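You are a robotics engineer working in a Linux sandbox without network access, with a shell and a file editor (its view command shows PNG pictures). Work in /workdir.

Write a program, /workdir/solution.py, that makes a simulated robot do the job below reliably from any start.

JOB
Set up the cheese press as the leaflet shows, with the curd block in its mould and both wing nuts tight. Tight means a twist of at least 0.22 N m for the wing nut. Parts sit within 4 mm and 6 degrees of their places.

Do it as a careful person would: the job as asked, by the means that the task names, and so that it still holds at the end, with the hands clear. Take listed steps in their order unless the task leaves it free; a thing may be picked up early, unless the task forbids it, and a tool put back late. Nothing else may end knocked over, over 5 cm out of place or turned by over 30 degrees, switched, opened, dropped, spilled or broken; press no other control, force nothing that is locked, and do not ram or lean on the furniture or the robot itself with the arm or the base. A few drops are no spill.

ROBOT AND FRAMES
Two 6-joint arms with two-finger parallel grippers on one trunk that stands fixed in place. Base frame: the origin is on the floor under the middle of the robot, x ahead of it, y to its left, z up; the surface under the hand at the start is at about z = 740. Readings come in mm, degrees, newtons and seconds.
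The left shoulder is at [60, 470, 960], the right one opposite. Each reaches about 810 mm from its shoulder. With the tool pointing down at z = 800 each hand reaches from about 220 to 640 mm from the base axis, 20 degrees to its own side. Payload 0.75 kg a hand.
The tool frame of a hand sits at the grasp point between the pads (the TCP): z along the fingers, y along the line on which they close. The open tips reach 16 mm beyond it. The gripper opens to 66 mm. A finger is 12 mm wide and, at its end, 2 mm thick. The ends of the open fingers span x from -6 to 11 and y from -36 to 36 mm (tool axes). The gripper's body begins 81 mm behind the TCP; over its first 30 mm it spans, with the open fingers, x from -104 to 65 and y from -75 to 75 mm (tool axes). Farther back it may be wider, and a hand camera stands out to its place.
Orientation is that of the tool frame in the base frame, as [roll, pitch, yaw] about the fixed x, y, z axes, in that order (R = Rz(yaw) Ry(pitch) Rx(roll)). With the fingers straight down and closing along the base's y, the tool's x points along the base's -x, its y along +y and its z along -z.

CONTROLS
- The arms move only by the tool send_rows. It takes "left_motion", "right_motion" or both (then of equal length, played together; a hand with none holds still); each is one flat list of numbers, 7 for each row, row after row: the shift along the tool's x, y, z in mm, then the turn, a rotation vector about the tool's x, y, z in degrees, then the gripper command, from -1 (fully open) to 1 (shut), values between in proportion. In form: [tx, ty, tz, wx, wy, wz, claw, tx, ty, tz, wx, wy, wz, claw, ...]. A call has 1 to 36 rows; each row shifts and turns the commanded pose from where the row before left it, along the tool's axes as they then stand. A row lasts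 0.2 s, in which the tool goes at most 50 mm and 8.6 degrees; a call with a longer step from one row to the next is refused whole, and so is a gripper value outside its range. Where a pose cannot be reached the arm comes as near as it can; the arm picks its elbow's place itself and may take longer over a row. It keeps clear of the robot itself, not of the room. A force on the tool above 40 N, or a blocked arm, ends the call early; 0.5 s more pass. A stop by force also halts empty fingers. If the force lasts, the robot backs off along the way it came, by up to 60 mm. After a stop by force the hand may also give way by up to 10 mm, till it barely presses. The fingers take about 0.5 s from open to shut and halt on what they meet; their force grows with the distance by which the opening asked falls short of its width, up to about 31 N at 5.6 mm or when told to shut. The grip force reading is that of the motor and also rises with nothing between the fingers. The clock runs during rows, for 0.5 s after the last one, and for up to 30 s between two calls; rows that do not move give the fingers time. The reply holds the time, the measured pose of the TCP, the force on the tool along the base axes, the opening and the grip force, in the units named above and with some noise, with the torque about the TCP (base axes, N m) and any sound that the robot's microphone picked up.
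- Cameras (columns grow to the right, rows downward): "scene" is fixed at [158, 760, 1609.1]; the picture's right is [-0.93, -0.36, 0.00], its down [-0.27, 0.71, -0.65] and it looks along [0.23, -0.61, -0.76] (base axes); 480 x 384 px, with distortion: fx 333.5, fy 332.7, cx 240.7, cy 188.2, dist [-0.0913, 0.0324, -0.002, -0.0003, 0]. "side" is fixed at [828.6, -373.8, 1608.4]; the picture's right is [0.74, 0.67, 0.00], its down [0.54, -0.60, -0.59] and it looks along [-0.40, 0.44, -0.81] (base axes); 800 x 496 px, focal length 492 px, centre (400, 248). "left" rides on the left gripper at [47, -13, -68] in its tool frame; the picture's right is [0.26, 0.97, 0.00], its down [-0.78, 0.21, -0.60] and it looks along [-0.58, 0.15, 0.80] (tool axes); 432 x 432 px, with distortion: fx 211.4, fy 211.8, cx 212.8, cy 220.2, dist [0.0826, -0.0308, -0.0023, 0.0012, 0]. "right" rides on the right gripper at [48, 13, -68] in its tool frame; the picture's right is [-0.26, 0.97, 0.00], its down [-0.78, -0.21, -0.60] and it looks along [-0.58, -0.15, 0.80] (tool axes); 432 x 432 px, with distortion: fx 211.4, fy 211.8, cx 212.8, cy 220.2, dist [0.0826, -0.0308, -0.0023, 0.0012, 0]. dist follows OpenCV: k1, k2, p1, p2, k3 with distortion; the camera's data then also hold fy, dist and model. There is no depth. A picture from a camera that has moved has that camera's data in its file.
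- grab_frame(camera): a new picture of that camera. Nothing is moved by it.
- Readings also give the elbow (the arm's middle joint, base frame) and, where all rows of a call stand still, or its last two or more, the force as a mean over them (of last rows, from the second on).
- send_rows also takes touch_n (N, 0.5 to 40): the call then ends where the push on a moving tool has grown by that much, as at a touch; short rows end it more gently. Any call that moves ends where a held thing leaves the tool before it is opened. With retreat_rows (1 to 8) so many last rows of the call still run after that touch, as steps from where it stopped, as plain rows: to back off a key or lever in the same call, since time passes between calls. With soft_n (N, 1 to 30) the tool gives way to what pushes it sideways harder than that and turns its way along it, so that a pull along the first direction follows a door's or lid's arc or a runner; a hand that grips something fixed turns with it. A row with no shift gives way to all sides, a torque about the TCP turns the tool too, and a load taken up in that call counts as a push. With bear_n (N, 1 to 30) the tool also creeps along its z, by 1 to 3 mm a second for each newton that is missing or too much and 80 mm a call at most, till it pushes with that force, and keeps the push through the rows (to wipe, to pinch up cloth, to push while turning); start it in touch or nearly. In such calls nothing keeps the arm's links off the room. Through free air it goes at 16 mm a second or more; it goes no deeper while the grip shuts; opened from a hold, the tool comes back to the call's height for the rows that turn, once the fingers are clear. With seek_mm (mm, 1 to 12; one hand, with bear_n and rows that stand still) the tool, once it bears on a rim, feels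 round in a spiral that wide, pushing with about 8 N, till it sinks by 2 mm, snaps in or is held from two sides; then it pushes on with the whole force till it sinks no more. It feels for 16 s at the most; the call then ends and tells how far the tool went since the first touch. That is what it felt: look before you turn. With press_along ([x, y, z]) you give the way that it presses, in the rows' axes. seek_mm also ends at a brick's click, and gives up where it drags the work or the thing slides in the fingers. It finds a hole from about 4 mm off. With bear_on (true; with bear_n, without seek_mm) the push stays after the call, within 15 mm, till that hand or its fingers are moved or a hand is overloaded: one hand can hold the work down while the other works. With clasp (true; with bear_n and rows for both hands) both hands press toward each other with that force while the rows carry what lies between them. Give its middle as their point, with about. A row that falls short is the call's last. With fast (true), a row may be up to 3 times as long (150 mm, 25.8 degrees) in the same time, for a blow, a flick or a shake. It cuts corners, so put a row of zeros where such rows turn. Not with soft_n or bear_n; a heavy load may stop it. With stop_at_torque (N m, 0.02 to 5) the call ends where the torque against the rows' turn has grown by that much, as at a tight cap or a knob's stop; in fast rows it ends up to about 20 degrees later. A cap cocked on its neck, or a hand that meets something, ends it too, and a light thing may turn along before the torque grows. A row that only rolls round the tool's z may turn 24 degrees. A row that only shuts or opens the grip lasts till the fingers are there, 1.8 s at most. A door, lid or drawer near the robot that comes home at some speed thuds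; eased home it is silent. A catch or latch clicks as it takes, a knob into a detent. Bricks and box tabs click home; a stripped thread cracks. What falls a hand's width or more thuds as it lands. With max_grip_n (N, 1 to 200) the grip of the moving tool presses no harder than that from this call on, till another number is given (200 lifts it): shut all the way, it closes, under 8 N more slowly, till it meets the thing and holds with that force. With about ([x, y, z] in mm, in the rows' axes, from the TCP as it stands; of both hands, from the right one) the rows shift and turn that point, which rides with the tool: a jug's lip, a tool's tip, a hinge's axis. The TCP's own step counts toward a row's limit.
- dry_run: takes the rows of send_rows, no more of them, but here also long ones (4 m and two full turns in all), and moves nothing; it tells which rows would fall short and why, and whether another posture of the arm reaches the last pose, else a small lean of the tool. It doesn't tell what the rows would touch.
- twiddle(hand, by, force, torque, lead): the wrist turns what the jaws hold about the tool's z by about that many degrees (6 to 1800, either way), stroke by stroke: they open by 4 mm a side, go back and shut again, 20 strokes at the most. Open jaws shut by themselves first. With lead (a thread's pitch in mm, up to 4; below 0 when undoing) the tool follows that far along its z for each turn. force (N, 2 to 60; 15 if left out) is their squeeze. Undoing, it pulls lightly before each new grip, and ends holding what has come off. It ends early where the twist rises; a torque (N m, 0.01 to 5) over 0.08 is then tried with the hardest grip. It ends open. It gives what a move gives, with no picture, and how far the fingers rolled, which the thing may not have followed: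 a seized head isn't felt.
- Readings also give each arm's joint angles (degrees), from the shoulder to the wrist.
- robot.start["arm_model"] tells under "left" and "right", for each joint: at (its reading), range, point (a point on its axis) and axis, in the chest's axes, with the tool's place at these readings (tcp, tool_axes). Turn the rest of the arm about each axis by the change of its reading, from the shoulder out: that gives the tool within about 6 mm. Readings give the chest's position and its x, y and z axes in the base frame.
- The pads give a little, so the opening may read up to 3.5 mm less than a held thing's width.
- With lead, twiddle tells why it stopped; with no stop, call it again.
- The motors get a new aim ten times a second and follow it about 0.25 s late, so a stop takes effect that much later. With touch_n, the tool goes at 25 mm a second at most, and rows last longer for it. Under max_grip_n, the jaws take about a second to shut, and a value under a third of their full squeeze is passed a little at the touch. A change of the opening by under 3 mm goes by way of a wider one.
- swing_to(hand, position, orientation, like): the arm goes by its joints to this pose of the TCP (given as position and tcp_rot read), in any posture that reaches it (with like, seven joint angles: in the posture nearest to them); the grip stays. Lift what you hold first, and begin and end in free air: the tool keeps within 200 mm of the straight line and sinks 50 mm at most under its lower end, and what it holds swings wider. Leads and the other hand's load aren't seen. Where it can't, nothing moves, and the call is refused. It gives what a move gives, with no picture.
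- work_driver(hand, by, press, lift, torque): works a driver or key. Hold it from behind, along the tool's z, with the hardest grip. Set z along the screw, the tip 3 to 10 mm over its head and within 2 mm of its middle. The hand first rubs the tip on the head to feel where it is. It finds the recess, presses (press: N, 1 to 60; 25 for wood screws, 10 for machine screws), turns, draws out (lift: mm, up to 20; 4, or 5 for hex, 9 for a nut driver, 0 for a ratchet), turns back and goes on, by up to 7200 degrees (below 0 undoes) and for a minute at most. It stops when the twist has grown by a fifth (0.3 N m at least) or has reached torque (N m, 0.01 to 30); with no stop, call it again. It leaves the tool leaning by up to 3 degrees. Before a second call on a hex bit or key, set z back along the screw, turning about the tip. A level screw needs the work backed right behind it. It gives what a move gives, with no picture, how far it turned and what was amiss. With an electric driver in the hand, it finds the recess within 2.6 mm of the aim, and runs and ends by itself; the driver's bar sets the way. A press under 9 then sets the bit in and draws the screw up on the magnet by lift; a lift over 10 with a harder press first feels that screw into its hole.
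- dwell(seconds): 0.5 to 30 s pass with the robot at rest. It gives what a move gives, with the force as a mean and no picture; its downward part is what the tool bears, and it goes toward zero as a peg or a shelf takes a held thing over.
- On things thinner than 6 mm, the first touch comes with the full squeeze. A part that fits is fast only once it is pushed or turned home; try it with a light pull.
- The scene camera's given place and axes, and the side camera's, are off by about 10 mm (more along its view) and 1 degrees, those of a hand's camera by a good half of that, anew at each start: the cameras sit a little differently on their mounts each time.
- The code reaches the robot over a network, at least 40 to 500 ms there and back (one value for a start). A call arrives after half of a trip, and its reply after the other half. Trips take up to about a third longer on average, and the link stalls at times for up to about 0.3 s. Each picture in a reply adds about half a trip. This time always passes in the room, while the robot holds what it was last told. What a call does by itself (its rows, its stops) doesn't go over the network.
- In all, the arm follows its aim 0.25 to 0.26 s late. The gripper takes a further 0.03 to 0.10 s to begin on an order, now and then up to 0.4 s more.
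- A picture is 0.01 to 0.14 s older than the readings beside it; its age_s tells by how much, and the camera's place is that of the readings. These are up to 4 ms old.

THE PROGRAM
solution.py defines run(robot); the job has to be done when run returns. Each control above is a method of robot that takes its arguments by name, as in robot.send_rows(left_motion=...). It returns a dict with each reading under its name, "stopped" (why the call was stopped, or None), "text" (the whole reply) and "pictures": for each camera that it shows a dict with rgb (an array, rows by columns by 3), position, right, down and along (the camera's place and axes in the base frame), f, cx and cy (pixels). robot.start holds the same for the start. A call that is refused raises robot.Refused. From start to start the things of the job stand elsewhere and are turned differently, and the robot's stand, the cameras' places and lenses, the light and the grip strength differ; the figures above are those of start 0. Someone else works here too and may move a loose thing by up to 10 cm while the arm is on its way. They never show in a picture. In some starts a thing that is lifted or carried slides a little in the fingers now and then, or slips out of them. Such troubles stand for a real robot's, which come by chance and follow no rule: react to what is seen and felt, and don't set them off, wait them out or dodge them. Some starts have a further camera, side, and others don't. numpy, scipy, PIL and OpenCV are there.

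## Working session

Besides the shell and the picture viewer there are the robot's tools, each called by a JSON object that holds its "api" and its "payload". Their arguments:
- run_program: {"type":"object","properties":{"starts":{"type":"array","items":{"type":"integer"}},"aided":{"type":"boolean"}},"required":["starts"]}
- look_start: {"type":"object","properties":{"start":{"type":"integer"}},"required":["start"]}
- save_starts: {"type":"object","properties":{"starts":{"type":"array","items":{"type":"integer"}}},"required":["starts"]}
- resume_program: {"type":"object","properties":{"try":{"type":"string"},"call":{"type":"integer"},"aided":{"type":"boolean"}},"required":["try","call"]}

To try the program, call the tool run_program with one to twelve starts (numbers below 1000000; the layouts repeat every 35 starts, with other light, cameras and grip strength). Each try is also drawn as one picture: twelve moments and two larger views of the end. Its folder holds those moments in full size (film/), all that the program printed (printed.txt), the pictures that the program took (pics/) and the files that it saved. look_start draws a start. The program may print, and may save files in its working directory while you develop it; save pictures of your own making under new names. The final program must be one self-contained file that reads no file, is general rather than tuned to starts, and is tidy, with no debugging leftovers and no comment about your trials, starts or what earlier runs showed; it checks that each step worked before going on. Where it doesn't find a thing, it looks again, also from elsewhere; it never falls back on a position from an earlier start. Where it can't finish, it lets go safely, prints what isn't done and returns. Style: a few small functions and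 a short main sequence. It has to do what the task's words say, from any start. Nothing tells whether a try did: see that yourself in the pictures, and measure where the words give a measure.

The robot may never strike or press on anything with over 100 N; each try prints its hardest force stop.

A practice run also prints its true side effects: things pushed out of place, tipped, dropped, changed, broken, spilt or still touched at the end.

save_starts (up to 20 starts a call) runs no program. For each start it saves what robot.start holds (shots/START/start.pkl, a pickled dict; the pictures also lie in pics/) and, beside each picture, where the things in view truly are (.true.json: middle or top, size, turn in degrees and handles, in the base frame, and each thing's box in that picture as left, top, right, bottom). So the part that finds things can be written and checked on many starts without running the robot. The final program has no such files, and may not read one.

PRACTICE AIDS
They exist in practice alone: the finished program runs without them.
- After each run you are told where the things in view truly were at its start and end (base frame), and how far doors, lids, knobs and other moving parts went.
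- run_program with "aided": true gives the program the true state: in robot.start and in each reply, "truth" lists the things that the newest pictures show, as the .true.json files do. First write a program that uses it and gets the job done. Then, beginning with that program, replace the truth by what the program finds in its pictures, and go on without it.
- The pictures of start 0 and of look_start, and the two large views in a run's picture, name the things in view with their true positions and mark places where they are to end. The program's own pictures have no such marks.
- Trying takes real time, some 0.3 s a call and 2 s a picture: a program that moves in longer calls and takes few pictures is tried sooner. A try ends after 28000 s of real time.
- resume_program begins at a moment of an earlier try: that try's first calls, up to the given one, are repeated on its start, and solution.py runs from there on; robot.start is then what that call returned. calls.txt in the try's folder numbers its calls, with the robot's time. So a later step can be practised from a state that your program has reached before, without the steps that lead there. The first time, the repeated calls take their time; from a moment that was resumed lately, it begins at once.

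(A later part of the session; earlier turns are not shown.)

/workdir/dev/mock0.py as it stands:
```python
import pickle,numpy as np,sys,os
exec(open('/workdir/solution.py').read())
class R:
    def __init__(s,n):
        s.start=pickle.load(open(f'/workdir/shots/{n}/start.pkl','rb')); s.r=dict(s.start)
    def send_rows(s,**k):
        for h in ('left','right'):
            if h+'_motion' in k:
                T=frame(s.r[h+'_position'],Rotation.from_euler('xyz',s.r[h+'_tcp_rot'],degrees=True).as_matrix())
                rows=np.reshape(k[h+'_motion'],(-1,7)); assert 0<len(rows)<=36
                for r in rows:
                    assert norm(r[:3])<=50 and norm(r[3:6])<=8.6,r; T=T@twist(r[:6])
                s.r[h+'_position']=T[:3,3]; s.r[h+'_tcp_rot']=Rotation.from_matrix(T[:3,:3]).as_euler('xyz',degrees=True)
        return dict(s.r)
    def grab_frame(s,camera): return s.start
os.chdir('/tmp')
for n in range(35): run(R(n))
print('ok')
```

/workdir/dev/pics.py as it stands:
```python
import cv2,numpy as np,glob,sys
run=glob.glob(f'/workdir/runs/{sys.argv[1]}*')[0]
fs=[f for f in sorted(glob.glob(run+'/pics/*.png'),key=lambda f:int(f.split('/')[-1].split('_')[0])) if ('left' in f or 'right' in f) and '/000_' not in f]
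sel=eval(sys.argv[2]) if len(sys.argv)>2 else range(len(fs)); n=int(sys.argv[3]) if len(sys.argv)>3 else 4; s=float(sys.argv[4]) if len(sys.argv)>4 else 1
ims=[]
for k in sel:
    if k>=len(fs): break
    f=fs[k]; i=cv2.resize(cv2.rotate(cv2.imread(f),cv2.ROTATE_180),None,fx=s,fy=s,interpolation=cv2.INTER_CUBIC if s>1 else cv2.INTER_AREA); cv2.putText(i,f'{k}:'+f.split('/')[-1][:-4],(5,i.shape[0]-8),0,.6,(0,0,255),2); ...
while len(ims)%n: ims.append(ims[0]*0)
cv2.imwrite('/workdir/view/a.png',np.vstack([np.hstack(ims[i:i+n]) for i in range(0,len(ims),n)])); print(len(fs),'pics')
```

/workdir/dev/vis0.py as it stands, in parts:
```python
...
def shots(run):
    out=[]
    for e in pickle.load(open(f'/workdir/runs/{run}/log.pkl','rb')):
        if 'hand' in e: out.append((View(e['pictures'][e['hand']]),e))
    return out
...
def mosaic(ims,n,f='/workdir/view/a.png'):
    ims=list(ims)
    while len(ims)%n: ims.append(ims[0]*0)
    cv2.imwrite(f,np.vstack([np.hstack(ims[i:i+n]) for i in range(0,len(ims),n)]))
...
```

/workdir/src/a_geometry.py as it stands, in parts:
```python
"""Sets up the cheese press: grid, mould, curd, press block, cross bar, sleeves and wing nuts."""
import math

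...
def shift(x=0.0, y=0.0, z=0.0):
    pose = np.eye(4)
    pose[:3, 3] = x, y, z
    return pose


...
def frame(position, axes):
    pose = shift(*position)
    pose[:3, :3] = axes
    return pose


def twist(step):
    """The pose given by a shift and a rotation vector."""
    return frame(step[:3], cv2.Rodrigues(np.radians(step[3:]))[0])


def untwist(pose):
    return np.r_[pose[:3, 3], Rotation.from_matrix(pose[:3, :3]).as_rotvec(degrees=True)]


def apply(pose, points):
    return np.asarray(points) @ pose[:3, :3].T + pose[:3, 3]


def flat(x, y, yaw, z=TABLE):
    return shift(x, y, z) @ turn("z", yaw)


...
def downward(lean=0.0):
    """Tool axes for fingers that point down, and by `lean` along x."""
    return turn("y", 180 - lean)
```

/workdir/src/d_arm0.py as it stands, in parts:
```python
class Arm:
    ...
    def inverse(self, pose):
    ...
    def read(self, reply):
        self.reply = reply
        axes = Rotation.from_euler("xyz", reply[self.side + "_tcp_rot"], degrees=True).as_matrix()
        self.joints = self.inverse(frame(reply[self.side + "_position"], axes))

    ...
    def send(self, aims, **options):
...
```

```bash
cd /workdir; python3 dev/pics.py 008_start7 'range(12)' 4 1; python3 - <<'E'
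import pickle,numpy as np
np.set_printoptions(suppress=True,linewidth=200,precision=2)
for s in (4,7,12,16,18,19,20,29):
    st,log,srv,sc=pickle.load(open(f'/workdir/runs/008_start{s}/log.pkl','rb'))
    if s==4:
        for a,q,F,T,t in srv: print(a[1].round(1),q,a-q,F,T,t)
    L=np.array([a-q for a,q,*_ in srv]); print(s,'up',L[[5,26]].mean(0),'down',L[[16,28]].mean(0),'half',(L[[5,26]].mean(0)-L[[16,28]].mean(0))/2)
E
```

```text
12 pics
0.0 [ 0.52 -0.24  0.39 -0.59  0.33  0.26] [-0.52  0.24 -0.39  0.59 -0.33 -0.26] [-2.9, -3.2, -0.9] [-0.04, 0.08, 0.02] 40.5
0.3 [ 0.51 -0.12  0.45 -0.5   0.23  0.54] [-0.33  0.42 -0.15  0.8   0.07 -0.24] [-0.2, -0.5, 1.1] [-0.07, 0.03, 0.01] 41.6
0.6 [ 0.51  0.36  0.62 -0.07  0.37  0.78] [-0.15  0.24 -0.02  0.67  0.23 -0.18] [0.0, -1.5, 0.1] [0.09, -0.02, 0.0] 42.8
0.9 [0.64 0.69 0.7  0.06 1.01 0.9 ] [-0.1   0.21  0.2   0.84 -0.11  0.  ] [-0.7, -1.7, -0.1] [0.07, -0.07, 0.0] 43.8
1.2 [0.88 1.01 0.75 0.33 1.19 1.59] [-0.16  0.19  0.45  0.87  0.01 -0.39] [0.7, 0.6, 2.0] [-0.03, -0.05, -0.01] 44.8
1.5 [1.16 1.46 0.99 0.42 1.45 1.88] [-0.26  0.04  0.51  1.08  0.05 -0.38] [0.8, -0.2, 1.0] [0.02, -0.08, 0.05] 45.9
1.5 [1.13 1.45 1.07 0.79 1.44 1.79] [-0.23  0.05  0.43  0.71  0.06 -0.29] [-0.4, 1.5, 2.1] [0.0, -0.07, -0.02] 46.9
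1.2 [1.2  1.45 1.06 0.51 1.57 1.9 ] [-0.48 -0.25  0.14  0.69 -0.37 -0.7 ] [-0.7, 1.8, 0.5] [-0.03, 0.07, -0.05] 47.9
0.9 [0.94 1.42 1.15 0.49 1.07 1.17] [-0.4  -0.52 -0.25  0.41 -0.17 -0.27] [0.2, 0.2, -1.4] [0.0, 0.07, -0.03] 48.9
0.6 [0.75 1.49 1.05 0.07 1.07 0.96] [-0.39 -0.89 -0.45  0.53 -0.47 -0.36] [-0.5, 0.2, -1.0] [-0.02, 0.02, -0.01] 49.9
0.3 [ 0.59  1.38  0.89 -0.29  0.27  0.79] [-0.41 -1.08 -0.59  0.59  0.03 -0.49] [0.5, 1.7, -1.2] [-0.05, 0.06, -0.02] 50.9
0.0 [ 0.27  1.36  0.31 -0.4   0.26  0.36] [-0.27 -1.36 -0.31  0.4  -0.26 -0.36] [0.7, 0.8, -2.5] [-0.02, 0.06, -0.01] 51.9
-0.3 [-0.08  0.93  0.36 -0.57 -0.28 -0.36] [-0.1  -1.23 -0.66  0.27 -0.02  0.06] [0.9, 2.0, -1.1] [0.0, 0.06, -0.03] 52.9
-0.6 [-0.11  0.79 -0.08 -1.25 -0.28 -0.36] [-0.25 -1.39 -0.52  0.65 -0.32 -0.24] [0.2, 0.2, -2.2] [0.0, 0.05, -0.01] 53.9
-0.9 [-0.24  0.35 -0.48 -1.48 -0.55 -0.49] [-0.3  -1.25 -0.42  0.58 -0.35 -0.41] [2.1, 2.2, -1.2] [-0.02, 0.05, -0.03] 54.9
-1.2 [-0.45  0.13 -0.62 -1.68 -1.   -1.15] [-0.27 -1.33 -0.58  0.48 -0.2  -0.05] [1.2, 1.3, -1.9] [0.03, 0.07, -0.01] 55.9
-1.5 [-0.62 -0.08 -1.05 -1.94 -1.33 -1.3 ] [-0.28 -1.42 -0.45  0.44 -0.17 -0.2 ] [0.7, 3.0, -2.0] [-0.02, 0.07, -0.01] 57.0
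-1.5 [-0.64 -0.37 -1.04 -2.03 -1.56 -1.32] [-0.26 -1.13 -0.46  0.53  0.06 -0.18] [2.4, 3.3, -0.4] [-0.04, 0.1, 0.01] 58.0
-1.2 [-0.66 -0.37 -1.07 -1.8  -1.51 -1.41] [-0.06 -0.83 -0.13  0.6   0.31  0.21] [2.9, 3.2, 1.5] [-0.05, -0.01, 0.0] 59.0
-0.9 [-0.51 -0.4  -0.94 -1.81 -0.94 -0.66] [-0.03 -0.5   0.04  0.91  0.04 -0.24] [0.9, 0.7, 0.5] [0.03, -0.1, 0.01] 60.0
-0.6 [-0.29 -0.39 -0.78 -1.78 -0.69 -0.45] [-0.07 -0.21  0.18  1.18  0.09 -0.15] [2.3, 2.3, 1.6] [0.02, -0.05, 0.05] 61.0
-0.3 [-0.28 -0.38 -0.51 -0.88 -0.59 -0.43] [0.1  0.08 0.21 0.58 0.29 0.13] [0.9, 1.0, 1.4] [0.08, -0.07, 0.03] 62.0
0.0 [-0.13 -0.35 -0.29 -0.81 -0.11 -0.28] [0.13 0.35 0.29 0.81 0.11 0.28] [-0.3, 0.2, 1.2] [0.06, -0.09, -0.02] 63.0
0.3 [ 0.03  0.14  0.08 -0.33  0.14  0.31] [ 0.15  0.16  0.22  0.63  0.16 -0.01] [-1.0, -0.9, -0.3] [0.04, -0.07, 0.01] 64.1
0.6 [ 0.35  0.38  0.17 -0.3   0.69  0.54] [ 0.01  0.22  0.43  0.9  -0.09  0.06] [0.2, 0.9, 0.8] [0.06, -0.1, 0.02] 65.1
0.9 [0.42 0.5  0.9  0.28 0.68 0.64] [0.12 0.4  0.   0.62 0.22 0.26] [1.1, 0.3, 2.0] [-0.06, -0.04, 0.03] 66.1
3.0 [2.   2.79 2.36 1.84 3.13 3.2 ] [-0.2   0.21  0.64  1.16 -0.13 -0.2 ] [0.1, 0.9, 0.9] [0.05, -0.07, 0.0] 67.1
3.0 [1.99 2.78 2.44 1.89 3.14 3.28] [-0.19  0.22  0.56  1.11 -0.14 -0.28] [0.6, 0.7, 1.8] [0.05, -0.09, 0.04] 68.1
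-3.0 [-1.61 -1.89 -2.39 -3.26 -2.53 -2.96] [-0.19 -1.11 -0.61  0.26 -0.47 -0.04] [0.1, 0.8, -2.0] [-0.03, 0.11, 0.01] 69.6
-3.0 [-1.61 -1.89 -2.61 -3.27 -2.64 -2.98] [-0.19 -1.11 -0.39  0.27 -0.36 -0.02] [1.0, 0.7, -1.0] [-0.03, 0.04, -0.01] 70.5
4 up [-0.23  0.13  0.58  1.12 -0.04 -0.29] down [-0.24 -1.26 -0.53  0.35 -0.32 -0.12] half [ 0.    0.7   0.55  0.38  0.14 -0.08]
7 up [ 0.22  0.77 -0.17  0.16  0.59  0.18] down [-0.06 -0.83 -0.68 -0.31 -0.4  -0.04] half [0.14 0.8  0.25 0.24 0.5  0.11]
12 up [-0.01  0.53  0.2   0.83  0.08  0.03] down [-0.13 -0.78 -1.14  0.29 -0.06 -0.26] half [0.06 0.65 0.67 0.27 0.07 0.14]
16 up [ 0.23  0.35  0.59 -0.07  0.03  0.3 ] down [-0.04 -1.36 -0.13 -0.27 -0.65 -0.17] half [0.14 0.85 0.36 0.1  0.34 0.24]
18 up [-0.04  0.4   0.38  0.84 -0.03  0.05] down [-0.29 -1.27 -0.35  0.36 -0.34 -0.3 ] half [0.13 0.84 0.36 0.24 0.15 0.18]
19 up [ 0.08  0.24  0.61  0.31 -0.07  0.03] down [-0.11 -1.08 -0.42 -0.13 -0.05 -0.19] half [ 0.1   0.66  0.51  0.22 -0.01  0.11]
20 up [-0.02  0.38  0.42  0.39 -0.05  0.21] down [-0.25 -1.18 -0.56  0.12 -0.39 -0.26] half [0.12 0.78 0.49 0.13 0.17 0.23]
29 up [-0.02  0.19  0.49  0.53 -0.01  0.07] down [-0.27 -1.43 -0.03  0.23 -0.5  -0.23] half [0.12 0.81 0.26 0.15 0.25 0.15]
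```

View /workdir/view/a.png

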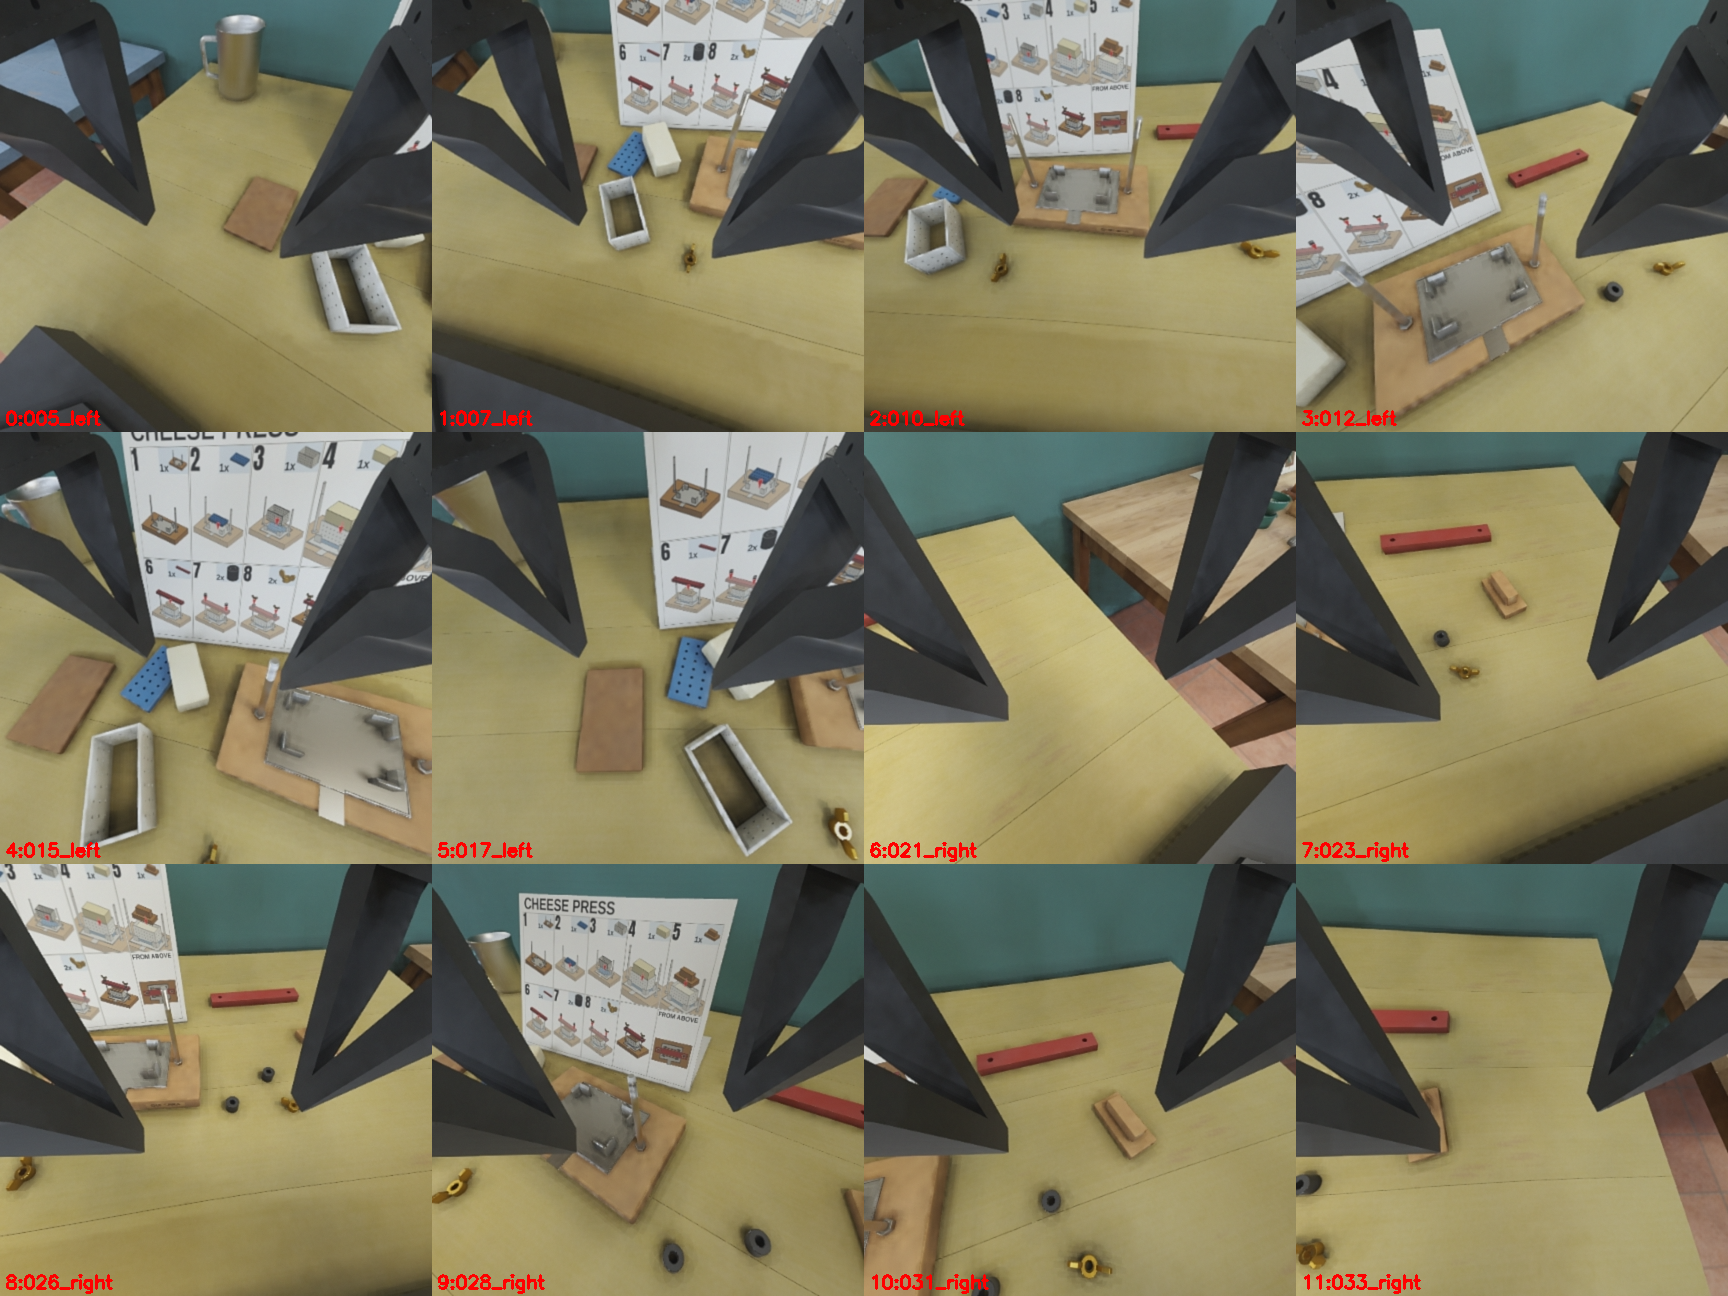

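```bash
cd /workdir; cat > dev/e2.py <<'E'
import pickle
def run(robot):
    np.set_printoptions(suppress=True,linewidth=200,precision=2)
    A={s:Arm(robot,s) for s in ('left','right')}
    a=A['left']; a.send([a.inverse(flat(260,480,0,1020)@downward())])
    a=A['right']
    def show(l):
        r=a.reply; print(l,r['t'],r['right_position'],r['right_tcp_rot'],r['right_joint angles'],a.aim-a.joints)
    for x,y,z in ((370,-70,995),(330,-200,900)):
        a.send([a.inverse(flat(x,y,30,z)@downward(10))]); show('move')
        for i in range(5): a.read(robot.dwell(seconds=.5)); show('dwell')
        for i in range(3): a.send([a.aim]); show('still')
        for i in range(2):
            p=robot.grab_frame(camera='right')['pictures']['right']; print(p['position'].tolist(),p['along'].tolist())
    q0=a.aim.copy()
    for k in (.2,.4,.6,.8,1,1,.8,.6,.4,.2,0,-.2):
        a.send([q0+k*np.array([1,0,0,0,0,0])]*3); show('j1 %.1f'%k)
E
cat src/a_geometry.py src/d_arm0.py dev/e2.py > solution.py
```

```text
(no output)
```

{"api": "run_program", "payload": {"starts": [16], "aided": true}}

```text
start 16: the program ran to its end; ended at 38 s after 35 calls; force stops 0; side effects: none; picture: runs/009_start16/film.png
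truly, at the start (base frame, mm): press base middle [436.0, 149.0, 827.0], turned 177.0 degrees; drain grid middle [407.0, 326.0, 746.0], turned -173.0 degrees; cheese mould middle [641.0, 81.0, 765.0], turned 102.0 degrees; curd block middle [316.0, 344.0, 767.0], turned -45.0 degrees; press block middle [510.0, -310.0, 760.0], turned -172.0 degrees; cross bar middle [639.0, -170.0, 749.0], turned 95.0 degrees; spacer sleeve middle [507.0, -127.0, 750.0], turned -107.0 degrees; spacer sleeve middle [398.0, -330.0, 750.0], turned 134.0 degrees; wing nut middle [424.0, -65.0, 752.0], turned -140.0 degrees; wing nut middle [428.0, 11.0, 752.0], turned 11.0 degrees
truly, at the end (base frame, mm): press base middle [436.0, 149.0, 827.0], turned 177.0 degrees; drain grid middle [407.0, 326.0, 746.0], turned -173.0 degrees; cheese mould middle [641.0, 81.0, 765.0], turned 102.0 degrees; curd block middle [316.0, 344.0, 767.0], turned -45.0 degrees; press block middle [510.0, -310.0, 760.0], turned -172.0 degrees; cross bar middle [639.0, -170.0, 749.0], turned 95.0 degrees; spacer sleeve middle [507.0, -127.0, 750.0], turned -107.0 degrees; spacer sleeve middle [398.0, -330.0, 750.0], turned 134.0 degrees; wing nut middle [424.0, -65.0, 752.0], turned -140.0 degrees; wing nut middle [428.0, 11.0, 752.0], turned 11.0 degrees; curd board middle [520.0, 470.0, 746.0], turned -90.0 degrees
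150.0] [46.7, 7.1, 0.0, 114.6, -3.3, 49.6, 18.6] [-0.17 -0.85  0.35 -0.4  -0.23  0.06]
dwell 19.2 [328.6, -198.3, 895.9] [179.9, 9.2, -150.1] [46.6, 7.0, 0.0, 114.6, -3.3, 49.6, 18.6] [-0.18 -0.83  0.32 -0.38 -0.23 -0.06]
dwell 20.4 [328.6, -198.4, 895.9] [179.9, 9.2, -150.1] [46.6, 7.0, 0.0, 114.6, -3.3, 49.6, 18.6] [-0.17 -0.82  0.3  -0.38 -0.23 -0.05]
still 21.2 [328.5, -198.5, 896.0] [179.9, 9.2, -150.1] [46.6, 7.0, 0.0, 114.6, -3.3, 49.6, 18.6] [-0.17 -0.78  0.28 -0.38 -0.24 -0.05]
still 22.0 [328.5, -198.5, 896.0] [179.9, 9.2, -150.1] [46.6, 7.0, 0.0, 114.6, -3.3, 49.6, 18.6] [-0.17 -0.78  0.28 -0.38 -0.24 -0.05]
still 22.9 [328.7, -198.5, 896.1] [179.9, 9.2, -150.1] [46.6, 7.0, 0.0, 114.7, -3.3, 49.6, 18.6] [-0.15 -0.8   0.32 -0.38 -0.26 -0.02]
[272.1, -216.5, 955.2] [0.6808, 0.2161, -0.6998]
[272.1, -216.5, 955.2] [0.6809, 0.2162, -0.6998]
j1 0.2 24.5 [328.6, -198.5, 896.2] [179.9, 9.2, -150.1] [46.6, 6.9, 0.0, 114.7, -3.3, 49.6, 18.6] [ 0.04 -0.78  0.31 -0.38 -0.28 -0.03]
j1 0.4 25.7 [327.9, -197.7, 896.2] [179.9, 9.3, -149.9] [46.8, 6.9, 0.0, 114.7, -3.4, 49.6, 18.6] [ 0.07 -0.74  0.25 -0.35 -0.16 -0.03]
j1 0.6 27.0 [327.6, -197.7, 896.4] [-180.0, 9.3, -149.7] [46.9, 6.9, 0.0, 114.7, -3.4, 49.6, 18.6] [ 0.19 -0.7   0.24 -0.25 -0.21  0.04]
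j1 0.8 28.2 [325.9, -196.3, 896.6] [-179.9, 9.3, -149.3] [47.2, 6.9, 0.0, 114.7, -3.6, 49.6, 18.6] [ 0.02 -0.66  0.23 -0.13 -0.27 -0.02]
j1 1.0 29.5 [325.4, -195.7, 896.6] [-179.9, 9.4, -149.2] [47.4, 6.9, 0.0, 114.7, -3.6, 49.6, 18.7] [ 0.08 -0.63  0.17 -0.08 -0.15 -0.09]
j1 1.0 30.7 [325.4, -195.7, 896.8] [-179.9, 9.4, -149.2] [47.4, 6.8, 0.0, 114.7, -3.6, 49.6, 18.7] [ 0.08 -0.6   0.19 -0.08 -0.19 -0.08]
j1 0.8 31.9 [325.4, -195.7, 896.9] [-179.9, 9.4, -149.2] [47.4, 6.8, 0.0, 114.7, -3.6, 49.6, 18.7] [-0.12 -0.59  0.2  -0.08 -0.21 -0.08]
j1 0.6 33.2 [325.4, -195.7, 897.0] [-179.9, 9.4, -149.1] [47.4, 6.8, 0.0, 114.7, -3.6, 49.6, 18.6] [-0.31 -0.58  0.2  -0.11 -0.22  0.04]
j1 0.4 34.4 [326.5, -196.9, 897.0] [179.9, 9.3, -149.6] [47.0, 6.8, 0.0, 114.7, -3.3, 49.6, 18.6] [-0.16 -0.59  0.22 -0.37 -0.28  0.06]
j1 0.2 35.6 [327.8, -198.2, 897.3] [179.9, 9.3, -149.7] [46.8, 6.8, 0.0, 114.7, -3.3, 49.6, 18.3] [-0.07 -0.55  0.24 -0.41 -0.32  0.28]
j1 0.0 36.9 [327.9, -198.5, 897.1] [180.0, 9.4, -149.9] [46.7, 6.7, 0.0, 114.7, -3.4, 49.6, 18.6] [-0.31 -0.52  0.14 -0.19 -0.2  -0.11]
j1 -0.2 38.1 [328.8, -199.3, 897.2] [-180.0, 9.4, -150.0] [46.6, 6.7, 0.0, 114.7, -3.5, 49.6, 18.6] [-0.33 -0.52  0.16 -0.21 -0.22 -0.01]
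```

```bash
cd /workdir
python3 - <<'E'
import sys; sys.path.insert(0,'dev')
from vis0 import *
S=shots('004_start0'); ims=[]
for k in (5,6,7,8,22,23,24,25):
    v,e=S[k]; rgb=v.rgb.astype(int); m=((rgb[...,0]-rgb[...,2]>60)&(rgb[...,2]<.42*rgb[...,0])&(rgb[...,0]>1.12*rgb[...,1])).astype(np.uint8)
    n,l,st,c=cv2.connectedComponentsWithStats(cv2.dilate(m,np.ones((5,5)))); 
    if n<2: continue
    i=1+st[1:,4].argmax(); r=max(st[i,2:4])/2+12; s=210/r; c=c[i]
    ims.append(cv2.warpAffine(v.rgb[...,::-1].copy(),np.array([[-s,0,210+s*c[0]],[0,-s,210+s*c[1]]]),(420,420),flags=cv2.INTER_CUBIC))
ims=ims[:4]+[cv2.resize(cv2.rotate(S[k][0].rgb[...,::-1],cv2.ROTATE_180),(420,420)) for k in (26,27,28,29)]
mosaic(ims,4)
print([ (k,S[k][1]['reading']['left_grip_width']) for k in range(26,31)])
E
```

```text
[(26, 65.8), (27, 50.1), (28, 32.9), (29, 16.8), (30, 0.1)]
```

View /workdir/view/a.png

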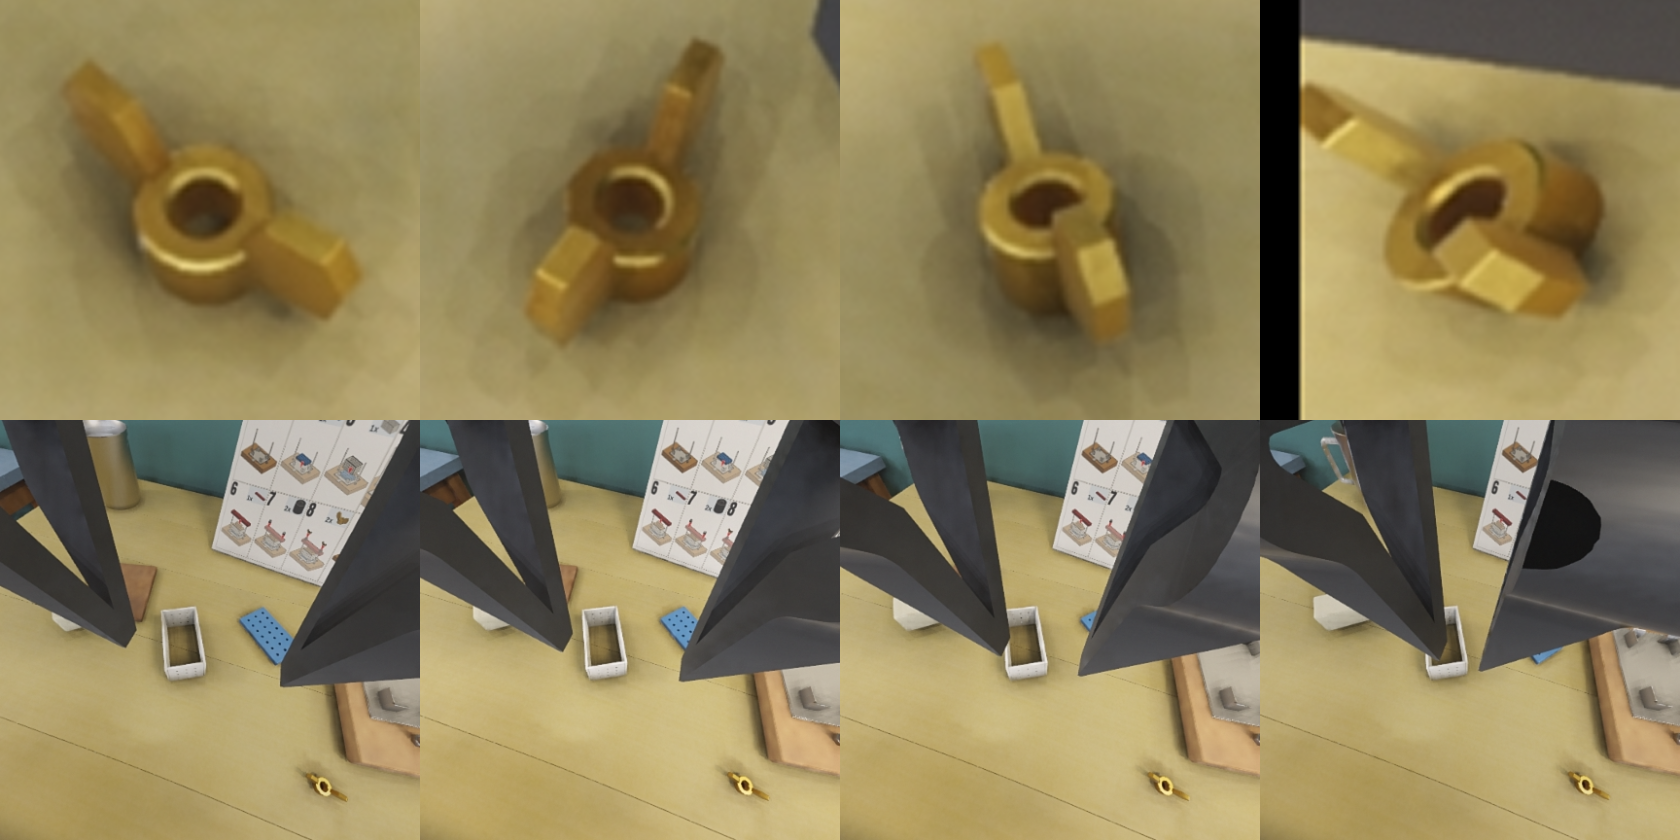

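```bash
cd /workdir; cat > src/b_shapes.py <<'E'

# ---------------------------------------------------------------- shapes

def prism(outline, low, high):
    return np.array([(x, y, z) for x, y in outline for z in (low, high)], float)


def box(length, width, low, high, x=0.0, y=0.0):
    return prism([(x + a * length / 2, y + b * width / 2) for a in (1, -1) for b in (1, -1)], low, high)


def ring(diameter, z, x=0.0, y=0.0, sides=16):
    angles = np.arange(sides) * 2 * np.pi / sides
    return np.c_[x + diameter / 2 * np.cos(angles), y + diameter / 2 * np.sin(angles), np.full(sides, z)]


def cylinder(diameter, low, high, x=0.0, sides=16):
    return prism(ring(diameter, 0, x, 0, sides)[:, :2], low, high)


def mirrored(solid, *signs):
    return [np.array(solid, float) * (a, b, 1) for a, b in signs]


class Shape:
    """Convex solids, sampled along their edges and along closed lines drawn on their tops."""

    def __init__(self, solids, lines=(), step=2.0):
        hulls = [ConvexHull(solid) for solid in solids]
        planes = [np.unique(hull.equations.round(6), axis=0) for hull in hulls]
        self.planes = np.array([np.resize(p, (max(map(len, planes)), 4)) for p in planes])
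        self.corners = np.vstack(solids)
        self.radius = norm(self.corners, axis=1).max()
        edges = [(a, b, (0, 0, 1), (0, 0, -1)) for line in lines for a, b in zip(line, np.roll(line, 1, 0))]
        for hull in hulls:
            normals = hull.equations[:, :3]
            edges += [(*hull.points[np.intersect1d(face, hull.simplices[j])], normals[i], normals[j])
                      for i, face in enumerate(hull.simplices) for j in hull.neighbors[i]
                      if j > i and normals[i] @ normals[j] < 0.9999]
        samples = []
        for a, b, left, right in edges:
            count = max(1, round(norm(b - a) / step))
            samples += [(a + (b - a) * (i + 0.5) / count, (b - a) / norm(b - a), left, right) for i in range(count)]
        self.points, self.tangents, self.left, self.right = np.array(samples, float).transpose(1, 0, 2)
        _, sparse = np.unique((self.points / 7).round(), axis=0, return_index=True)
        self.probes = np.r_[self.points[sparse], [c for solid in solids if len(solid) < 13 for c in solid] or self.corners]

    def heights(self, points):
        """How far each point lies outside each plane of each solid."""
        return self.planes[..., :3] @ np.transpose(points) + self.planes[..., 3:]

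    def distances(self, points):
        return self.heights(points).max(1).min(0)

    def hides(self, points, eye, margin=-0.15):
        far, near = self.heights(points) - margin, self.heights([eye]) - margin
        crossing = far / np.where(far == near, 1e-9, far - near)
        entered, left = np.where(far > 0, crossing, 0).max(1), np.where(near > 0, crossing, 1).min(1)
        return (~((far > 0) & (near > 0)).any(1) & (entered < left)).any(0)

    def outline(self, eye):
        """Indices of the edge points that show from `eye`."""
        left, right = [((eye - self.points) * side).sum(1) > 0 for side in (self.left, self.right)]
        sharp = (self.left * self.right).sum(1) < 0.8
        index = np.flatnonzero((left ^ right) | (left & right & sharp))
        return index[~self.hides(self.points[index], eye)]


ENDS, SIDES = ((1, 1), (-1, 1)), ((1, 1), (1, -1))
CORNERS = ((1, 1), (1, -1), (-1, 1), (-1, -1))
ROD, ROD_TOP = 88.0, 175.0
GUIDE = ((0, 33.5), (3.7, 33.5), (3.7, 51.8), (0.7, 56.8), (0, 56.8))
WING = ((8.5, 3), (14, 6), (23, 16), (23, 22), (19, 24), (14, 20), (8.5, 12))
SHAPES = {
    "base": Shape([box(247.6, 147.8, 3.6, 32), box(143.7, 103.3, 32, 34.3)]
                  + mirrored(cylinder(7.8, 32, ROD_TOP, ROD), *ENDS)
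                  + mirrored(cylinder(14.7, 32, 38.8, ROD, 6), *ENDS)
                  + mirrored([(x, 34.4 - d, z) for d, z in GUIDE for x in (34, 57)], *CORNERS)
                  + mirrored([(57 - d, y, z) for d, z in GUIDE for y in (15.8, 34.4)], *CORNERS), step=3),
    "grid": Shape([box(104, 58, 0, 12)], [ring(4.8, 12, 13.4 * i, 17.1 * j, 6) for i in range(-3, 4) for j in (-1, 0, 1)]),
    "mould": Shape(mirrored(box(104, 3.3, 0, 50, 0, 27.35), *SIDES) + mirrored(box(3.3, 51.4, 0, 50, 50.35), *ENDS)),
    "curd": Shape([np.r_[box(90, 44, 0, 40), box(92, 44, 1, 39), box(90, 46, 1, 39)]]),
    "block": Shape([box(94, 48, 0, 12.6), box(62.6, 22.1, 12.6, 40)]),
    "bar": Shape([box(220, 36, 0, 18)], [ring(10, 18, ROD), ring(10, 18, -ROD)]),
    "sleeve": Shape([cylinder(22, 0, 20, sides=24)], [ring(9.5, 20)], step=1.5),
    "nut": Shape([cylinder(18, 0, 12)] + mirrored([(x, y, z) for x, z in WING for y in (2.2, -2.2)], *ENDS),
                 [ring(9, 12)], step=1.5),
    "board": Shape([box(140, 90, 0, 12)], step=3),
}
FINGER = ((-0.8, 0, 14.5), (8.8, 0, 14.5), (-0.8, 2.5, 14.5), (8.8, 2.5, 14.5),
          (-34.6, 9.2, -81), (-34.6, 42, -81), (28.5, 42.4, -81), (20, 9.2, -81))


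def fingers(width):
    return mirrored(np.add(FINGER, (0, width / 2 - 0.5, 0)), *SIDES)

E
cat > src/c_view.py <<'E'

# ---------------------------------------------------------------- pictures

def camera_pose(picture):
    axes = np.c_[picture["right"], picture["down"], picture["along"]]
    return frame(picture["position"], Rotation.from_matrix(axes).as_matrix())


def sample(image, pixels):
    return cv2.remap(image, pixels.astype(np.float32), None, cv2.INTER_LINEAR, borderMode=cv2.BORDER_REPLICATE)


class View:
    """A hand camera's picture. `pose` is where the camera truly was; `blind` covers the fingers and the rim."""

    def __init__(self, picture):
        self.rgb = picture["rgb"]
        self.pose = np.eye(4)
        self.focal = np.array([picture["f"], picture.get("fy", picture["f"])])
        self.centre = np.array([picture["cx"], picture["cy"]])
        self.dist = np.array(picture.get("dist", np.zeros(5)), float)
        self.smooth = cv2.GaussianBlur(self.rgb.astype(np.float32), (0, 0), 0.7)
        red, green, blue = (self.smooth / 130).transpose(2, 0, 1)
        self.features = np.dstack([(red + green + blue) * 0.23, (red - green) * 2.5, (red + green - 2 * blue) * 0.75])
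        self.blind = np.zeros(red.shape, np.float32)

    def rays(self, pixels):
        matrix = np.r_[np.c_[np.diag(self.focal), self.centre], [[0, 0, 1]]]
        ideal = cv2.undistortPoints(np.array(pixels, float).reshape(-1, 1, 2), matrix, self.dist)[:, 0]
        return np.c_[ideal, np.ones(len(ideal))] @ self.pose[:3, :3].T

    def ground(self, pixels, z):
        rays = self.rays(pixels)
        return self.pose[:3, 3] + rays * (z - self.pose[2, 3]) / np.minimum(rays[:, 2:], -0.05)

    def project(self, points):
        local = apply(inv(self.pose), points)
        x, y = [local[..., i] / np.maximum(local[..., 2], 1) for i in (0, 1)]
        k1, k2, p1, p2, k3 = self.dist
        r = np.minimum(x * x + y * y, 3)
        gain = 1 + r * (k1 + r * (k2 + r * k3))
        return np.stack([x * gain + 2 * p1 * x * y + p2 * (r + 2 * x * x),
                         y * gain + 2 * p2 * x * y + p1 * (r + 2 * y * y)], -1) * self.focal + self.centre

    def cover(self, shape, pose):
        """Marks what the shape hides, and the picture's rim, as blind."""
        rows, columns = self.blind.shape
        grid = np.mgrid[:rows:2, :columns:2][::-1].reshape(2, -1).T + 0.5
        eye = self.pose[:3, 3]
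        hidden = shape.hides(apply(inv(pose), eye + 300 * self.rays(grid)), apply(inv(pose), eye), 1.0)
        self.blind = cv2.resize(hidden.reshape(-1, (columns + 1) // 2).astype(np.float32), (columns, rows))
        self.blind[:2] = self.blind[-2:] = self.blind[:, :2] = self.blind[:, -2:] = 1

    def outline(self, shape, pose, others=()):
        """Visible edge points of a shape, their pixels and normals, and the share of the outline that they make up."""
        eye = self.pose[:3, 3]
        index = shape.outline(apply(inv(pose), eye))
        points = apply(pose, shape.points[index])
        pixels = self.project(points)
        along = self.project(points + 0.1 * shape.tangents[index] @ pose[:3, :3].T) - pixels
        normals = along[:, ::-1] * (1, -1) / (norm(along, axis=1, keepdims=True) + 1e-9)
        seen = sample(self.blind, pixels[None])[0] < 0.1
        for other, place in others:
            seen &= ~other.hides(apply(inv(place), points), apply(inv(place), eye), 0.3)
        return shape.points[index[seen]], pixels[seen], normals[seen], seen.mean()

    def edges(self, pixels, normals, span):
        """Offset and weight of the likeliest edge along each normal."""
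        offsets = np.arange(-span - 1, span + 1.01, 0.5)
        line = pixels[:, None] + offsets[:, None] * normals[:, None]
        colours = cv2.remap(self.features, line.astype(np.float32), None, cv2.INTER_CUBIC, borderMode=cv2.BORDER_REPLICATE)
        slope = norm(colours[:, 2:] - colours[:, :-2], axis=2)
        before, here, after, offsets = slope[:, :-2], slope[:, 1:-1], slope[:, 2:], offsets[2:-2]
        peaks = (here >= after) & (here > before) & (sample(self.blind, line)[:, 2:-2] < 0.1)
        score = peaks * np.sqrt(here) * np.exp(-(offsets / span) ** 2)
        best = np.arange(len(score)), score.argmax(1)
        a, b, c = before[best], here[best], after[best]
        fine = 0.25 * np.clip((a - c) / np.minimum(a - 2 * b + c, -1e-6), -1, 1)
        return offsets[best[1]] + fine, np.clip(b / 0.12, 0, 1) ** 2 * peaks[best]

    def fit(self, shape, pose, spread, others=(), prior=None, spans=(6, 4, 3, 2, 2)):
        """Pulls a pose onto the picture's edges, within `spread` (mm and degrees, own axes) of the prior."""
        prior = pose if prior is None else prior
        stiffness = np.diag(np.array(spread, float) ** -2)
        for span in spans:
            points, pixels, normals, share = self.outline(shape, pose, others)
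            if len(points) < 12:
                return Sighting(pose, 0.0, 0.0, stiffness * 0)
            offsets, weights = self.edges(pixels, normals, span)
            goals = pixels + offsets[:, None] * normals
            nudged = np.array([points] + [apply(twist(step), points) for step in np.eye(6) * 0.01])
            for _ in range(3):
                errors = ((goals - self.project(apply(pose, nudged))) * normals).sum(2)
                slopes = (errors[0] - errors[1:]) * 100
                weighted = slopes * weights / (1 + (4 * errors[0] / span) ** 2) / (span / 2) ** 2
                information = weighted @ slopes.T
                pull = weighted @ errors[0] - stiffness @ untwist(inv(prior) @ pose)
                pose = pose @ twist(np.linalg.solve(information + stiffness, pull))
        return Sighting(pose, np.mean(weights * (abs(errors[0]) < 1)), share, information)


Sighting = namedtuple("Sighting", "pose quality share information")


def find_mount(picture, tool, width):
    """The camera's true pose in the tool frame, from where the open fingers show."""
    view = View(picture)
    view.pose = inv(tool) @ camera_pose(picture)
    tips = Shape(fingers(width), step=1.5)
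    points, pixels, normals, _ = view.outline(tips, np.eye(4))
    eye = view.pose[:3, 3]
    outward = [~tips.hides(eye + 300 * view.rays(pixels + side * normals), eye, 0) for side in (2, -2)]
    rim = (outward[0] ^ outward[1]) & (points[:, 2] > -24)
    points, normals = points[rim], (normals * np.where(outward[0], 2, -2)[:, None])[rim]
    moves = np.mgrid[-14:15, -14:15, -18:19:2].reshape(3, -1).T @ view.pose[:3, :3].T
    light = cv2.GaussianBlur(np.log(view.smooth.max(2) + 20), (0, 0), 2)
    pixels = view.project(points + moves[:, None])
    move = moves[(sample(light, pixels + normals) - sample(light, pixels - normals)).mean(1).argmax()]
    tips.outline = lambda _: np.flatnonzero(np.isin(tips.points, points).all(1))
    return inv(view.fit(tips, shift(*move), (5, 5, 5, 0.1, 0.1, 0.1)).pose) @ view.pose

E
sed -i 's/^import math$/import math\nfrom collections import namedtuple/' src/a_geometry.py
cat > dev/dv.py <<'E'
import pickle,glob,sys,time,json
import numpy as np
np.set_printoptions(suppress=True,linewidth=200,precision=2)
def load(*names,g=None):
    for n in names: exec(compile(open(f'/workdir/src/{n}.py').read(),n,'exec'),g)
load('a_geometry','b_shapes','c_view',g=globals())
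def mosaic(ims,n,f='/workdir/view/a.png'):
    ims=list(ims)
    while len(ims)%n: ims.append(ims[0]*0)
    cv2.imwrite(f,np.vstack([np.hstack(ims[i:i+n]) for i in range(0,len(ims),n)]))
def draw(v,items,size=432,zoom=False,label='',blind=True):
    P=[(v.outline(s,T)[1],c) for s,T,c in items]; c=np.array([215.5,215.5]); r=216
    if zoom and sum(len(p) for p,_ in P):
        uv=np.vstack([p for p,_ in P]); c=(uv.min(0)+uv.max(0))/2; r=np.ptp(uv,axis=0).max()/2+10
    s=size/2/r; M=np.array([[-s,0,size/2+s*c[0]],[0,-s,size/2+s*c[1]]])
    im=v.rgb[...,::-1].copy()
    if blind: im[...,2]=np.clip(im[...,2]+40*v.blind,0,255)
    im=cv2.warpAffine(im,M,(size,size),flags=cv2.INTER_CUBIC if s>=1 else cv2.INTER_AREA)
    for p,col in P:
        for u in p: cv2.circle(im,tuple(((M@np.r_[u,1])*8).round().astype(int).tolist()),5,col,-1,cv2.LINE_AA,3)
    cv2.putText(im,label,(3,size-6),0,.45,(0,0,255),1,cv2.LINE_AA)
    return im
def toolpose(r,h): return frame(r[h+'_position'],Rotation.from_euler('xyz',r[h+'_tcp_rot'],degrees=True).as_matrix())
def truth(s):
    T=[]
    for f in glob.glob(f'/workdir/shots/{s%35}/pics/*.true.json'):
        for t in json.load(open(f))['things']:
            if not any(u['name']==t['name'] and u['centre']==t['centre'] for u in T): T.append(t)
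    K={'press base':'base','drain grid':'grid','cheese mould':'mould','curd block':'curd','press block':'block','cross bar':'bar','spacer sleeve':'sleeve','wing nut':'nut','curd board':'board','leaflet':'leaflet'}
    return [(K[t['name']],t) for t in T]
E
cat > dev/u1.py <<'E'
import sys; sys.path.insert(0,'dev')
from dv import *
x,T0=pickle.load(open('dev/mount2.pkl','rb')); M=x[10:].reshape(-1,6); D=[];t=time.time()
for s in range(35):
    d=pickle.load(open(f'shots/{s}/start.pkl','rb'))
    for i,h in enumerate(('left','right')):
        m=find_mount(d['pictures'][h],toolpose(d,h),d[h+'_grip_width']); ref=inv(twist(M[2*s+i])@T0[2*s+i])
        D.append(untwist(m@inv(ref)))
        if s==0 and i==0: m0=m
D=np.array(D); print(time.time()-t,D.mean(0),D.std(0),abs(D).max(0))
L=[e for e in pickle.load(open('runs/004_start0/log.pkl','rb')) if 'hand' in e]; ims=[]
for k in (26,27,28,29,30):
    v=View(L[k]['pictures']['left']); v.pose=m0; F=Shape(fingers(L[k]['reading']['left_grip_width'])); t=time.time(); v.cover(F,np.eye(4)); print(time.time()-t); ims.append(draw(v,[],400))
mosaic(ims,5)
E
python3 dev/u1.py
```

```text
28.71282172203064 [-0.07  0.    0.07  0.05  0.    0.02] [0.07 0.12 0.21 0.3  0.31 0.25] [0.27 0.31 0.79 0.87 0.84 0.69]
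0.028652667999267578
0.022295236587524414
0.0204620361328125
0.01978921890258789
0.021320343017578125
```

View /workdir/view/a.png

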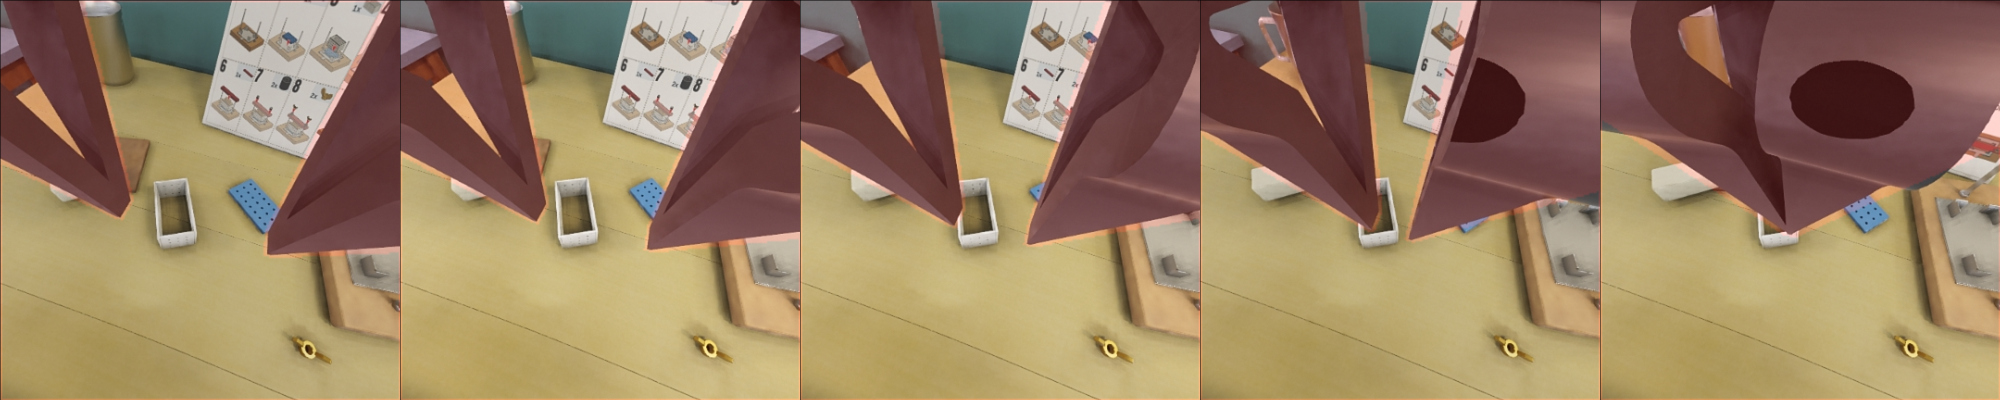

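```bash
cd /workdir; cat > dev/u2.py <<'E'
import sys; sys.path.insert(0,'dev')
from dv import *
import matplotlib; matplotlib.use('Agg'); import matplotlib.pyplot as plt
fig,ax=plt.subplots(4,4,figsize=(20,16))
for n,s in enumerate((4,7,12,16,18,19,20,29)):
    st,log,srv,sc=pickle.load(open(f'runs/008_start{s}/log.pkl','rb'))
    for j,h in enumerate(('left','right')):
        m=find_mount(st['pictures'][h],toolpose(st,h),66); F=Shape(fingers(66)); X=[];C=[];tab=[]
        for hh,q,r,g in log:
            if hh!=h: continue
            v=View(g['pictures'][h]); v.pose=m; v.cover(F,np.eye(4))
            l=np.log(v.smooth+8); f=np.dstack([l[...,0]-l[...,1],l[...,1]-l[...,2],l[...,1]])
            ok=(v.blind==0); y=ok&(f[...,1]>.25)&(f[...,1]<.9)&(abs(f[...,0]-.05)<.13); t=np.median(f[y],0); tab.append(t)
            gr=norm(np.dstack([cv2.Sobel(f,-1,1,0),cv2.Sobel(f,-1,0,1)]),axis=2)/8
            k=ok&(gr<.05); X.append((f[k]-t)[::7]); C.append(v.rgb[k][::7])
        print(s,h,np.mean(tab,0),np.std(tab,0))
        X=np.vstack(X); a=ax[n//2,n%2*2+j]; a.scatter(X[:,0],X[:,1],c=np.vstack(C)/255,s=2); a.set_xlim(-.8,1.1); a.set_ylim(-1.1,1); a.set_facecolor('k'); a.grid(alpha=.3); a.set_title(f'{s}{h}')
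plt.tight_layout(); plt.savefig('view/a.png',dpi=80)
E
python3 dev/u2.py
```

```text
Traceback (most recent call last):
  File "/workdir/dev/u2.py", line 3, in <module>
    import matplotlib; matplotlib.use('Agg'); import matplotlib.pyplot as plt
    ^^^^^^^^^^^^^^^^^
ModuleNotFoundError: No module named 'matplotlib'
```

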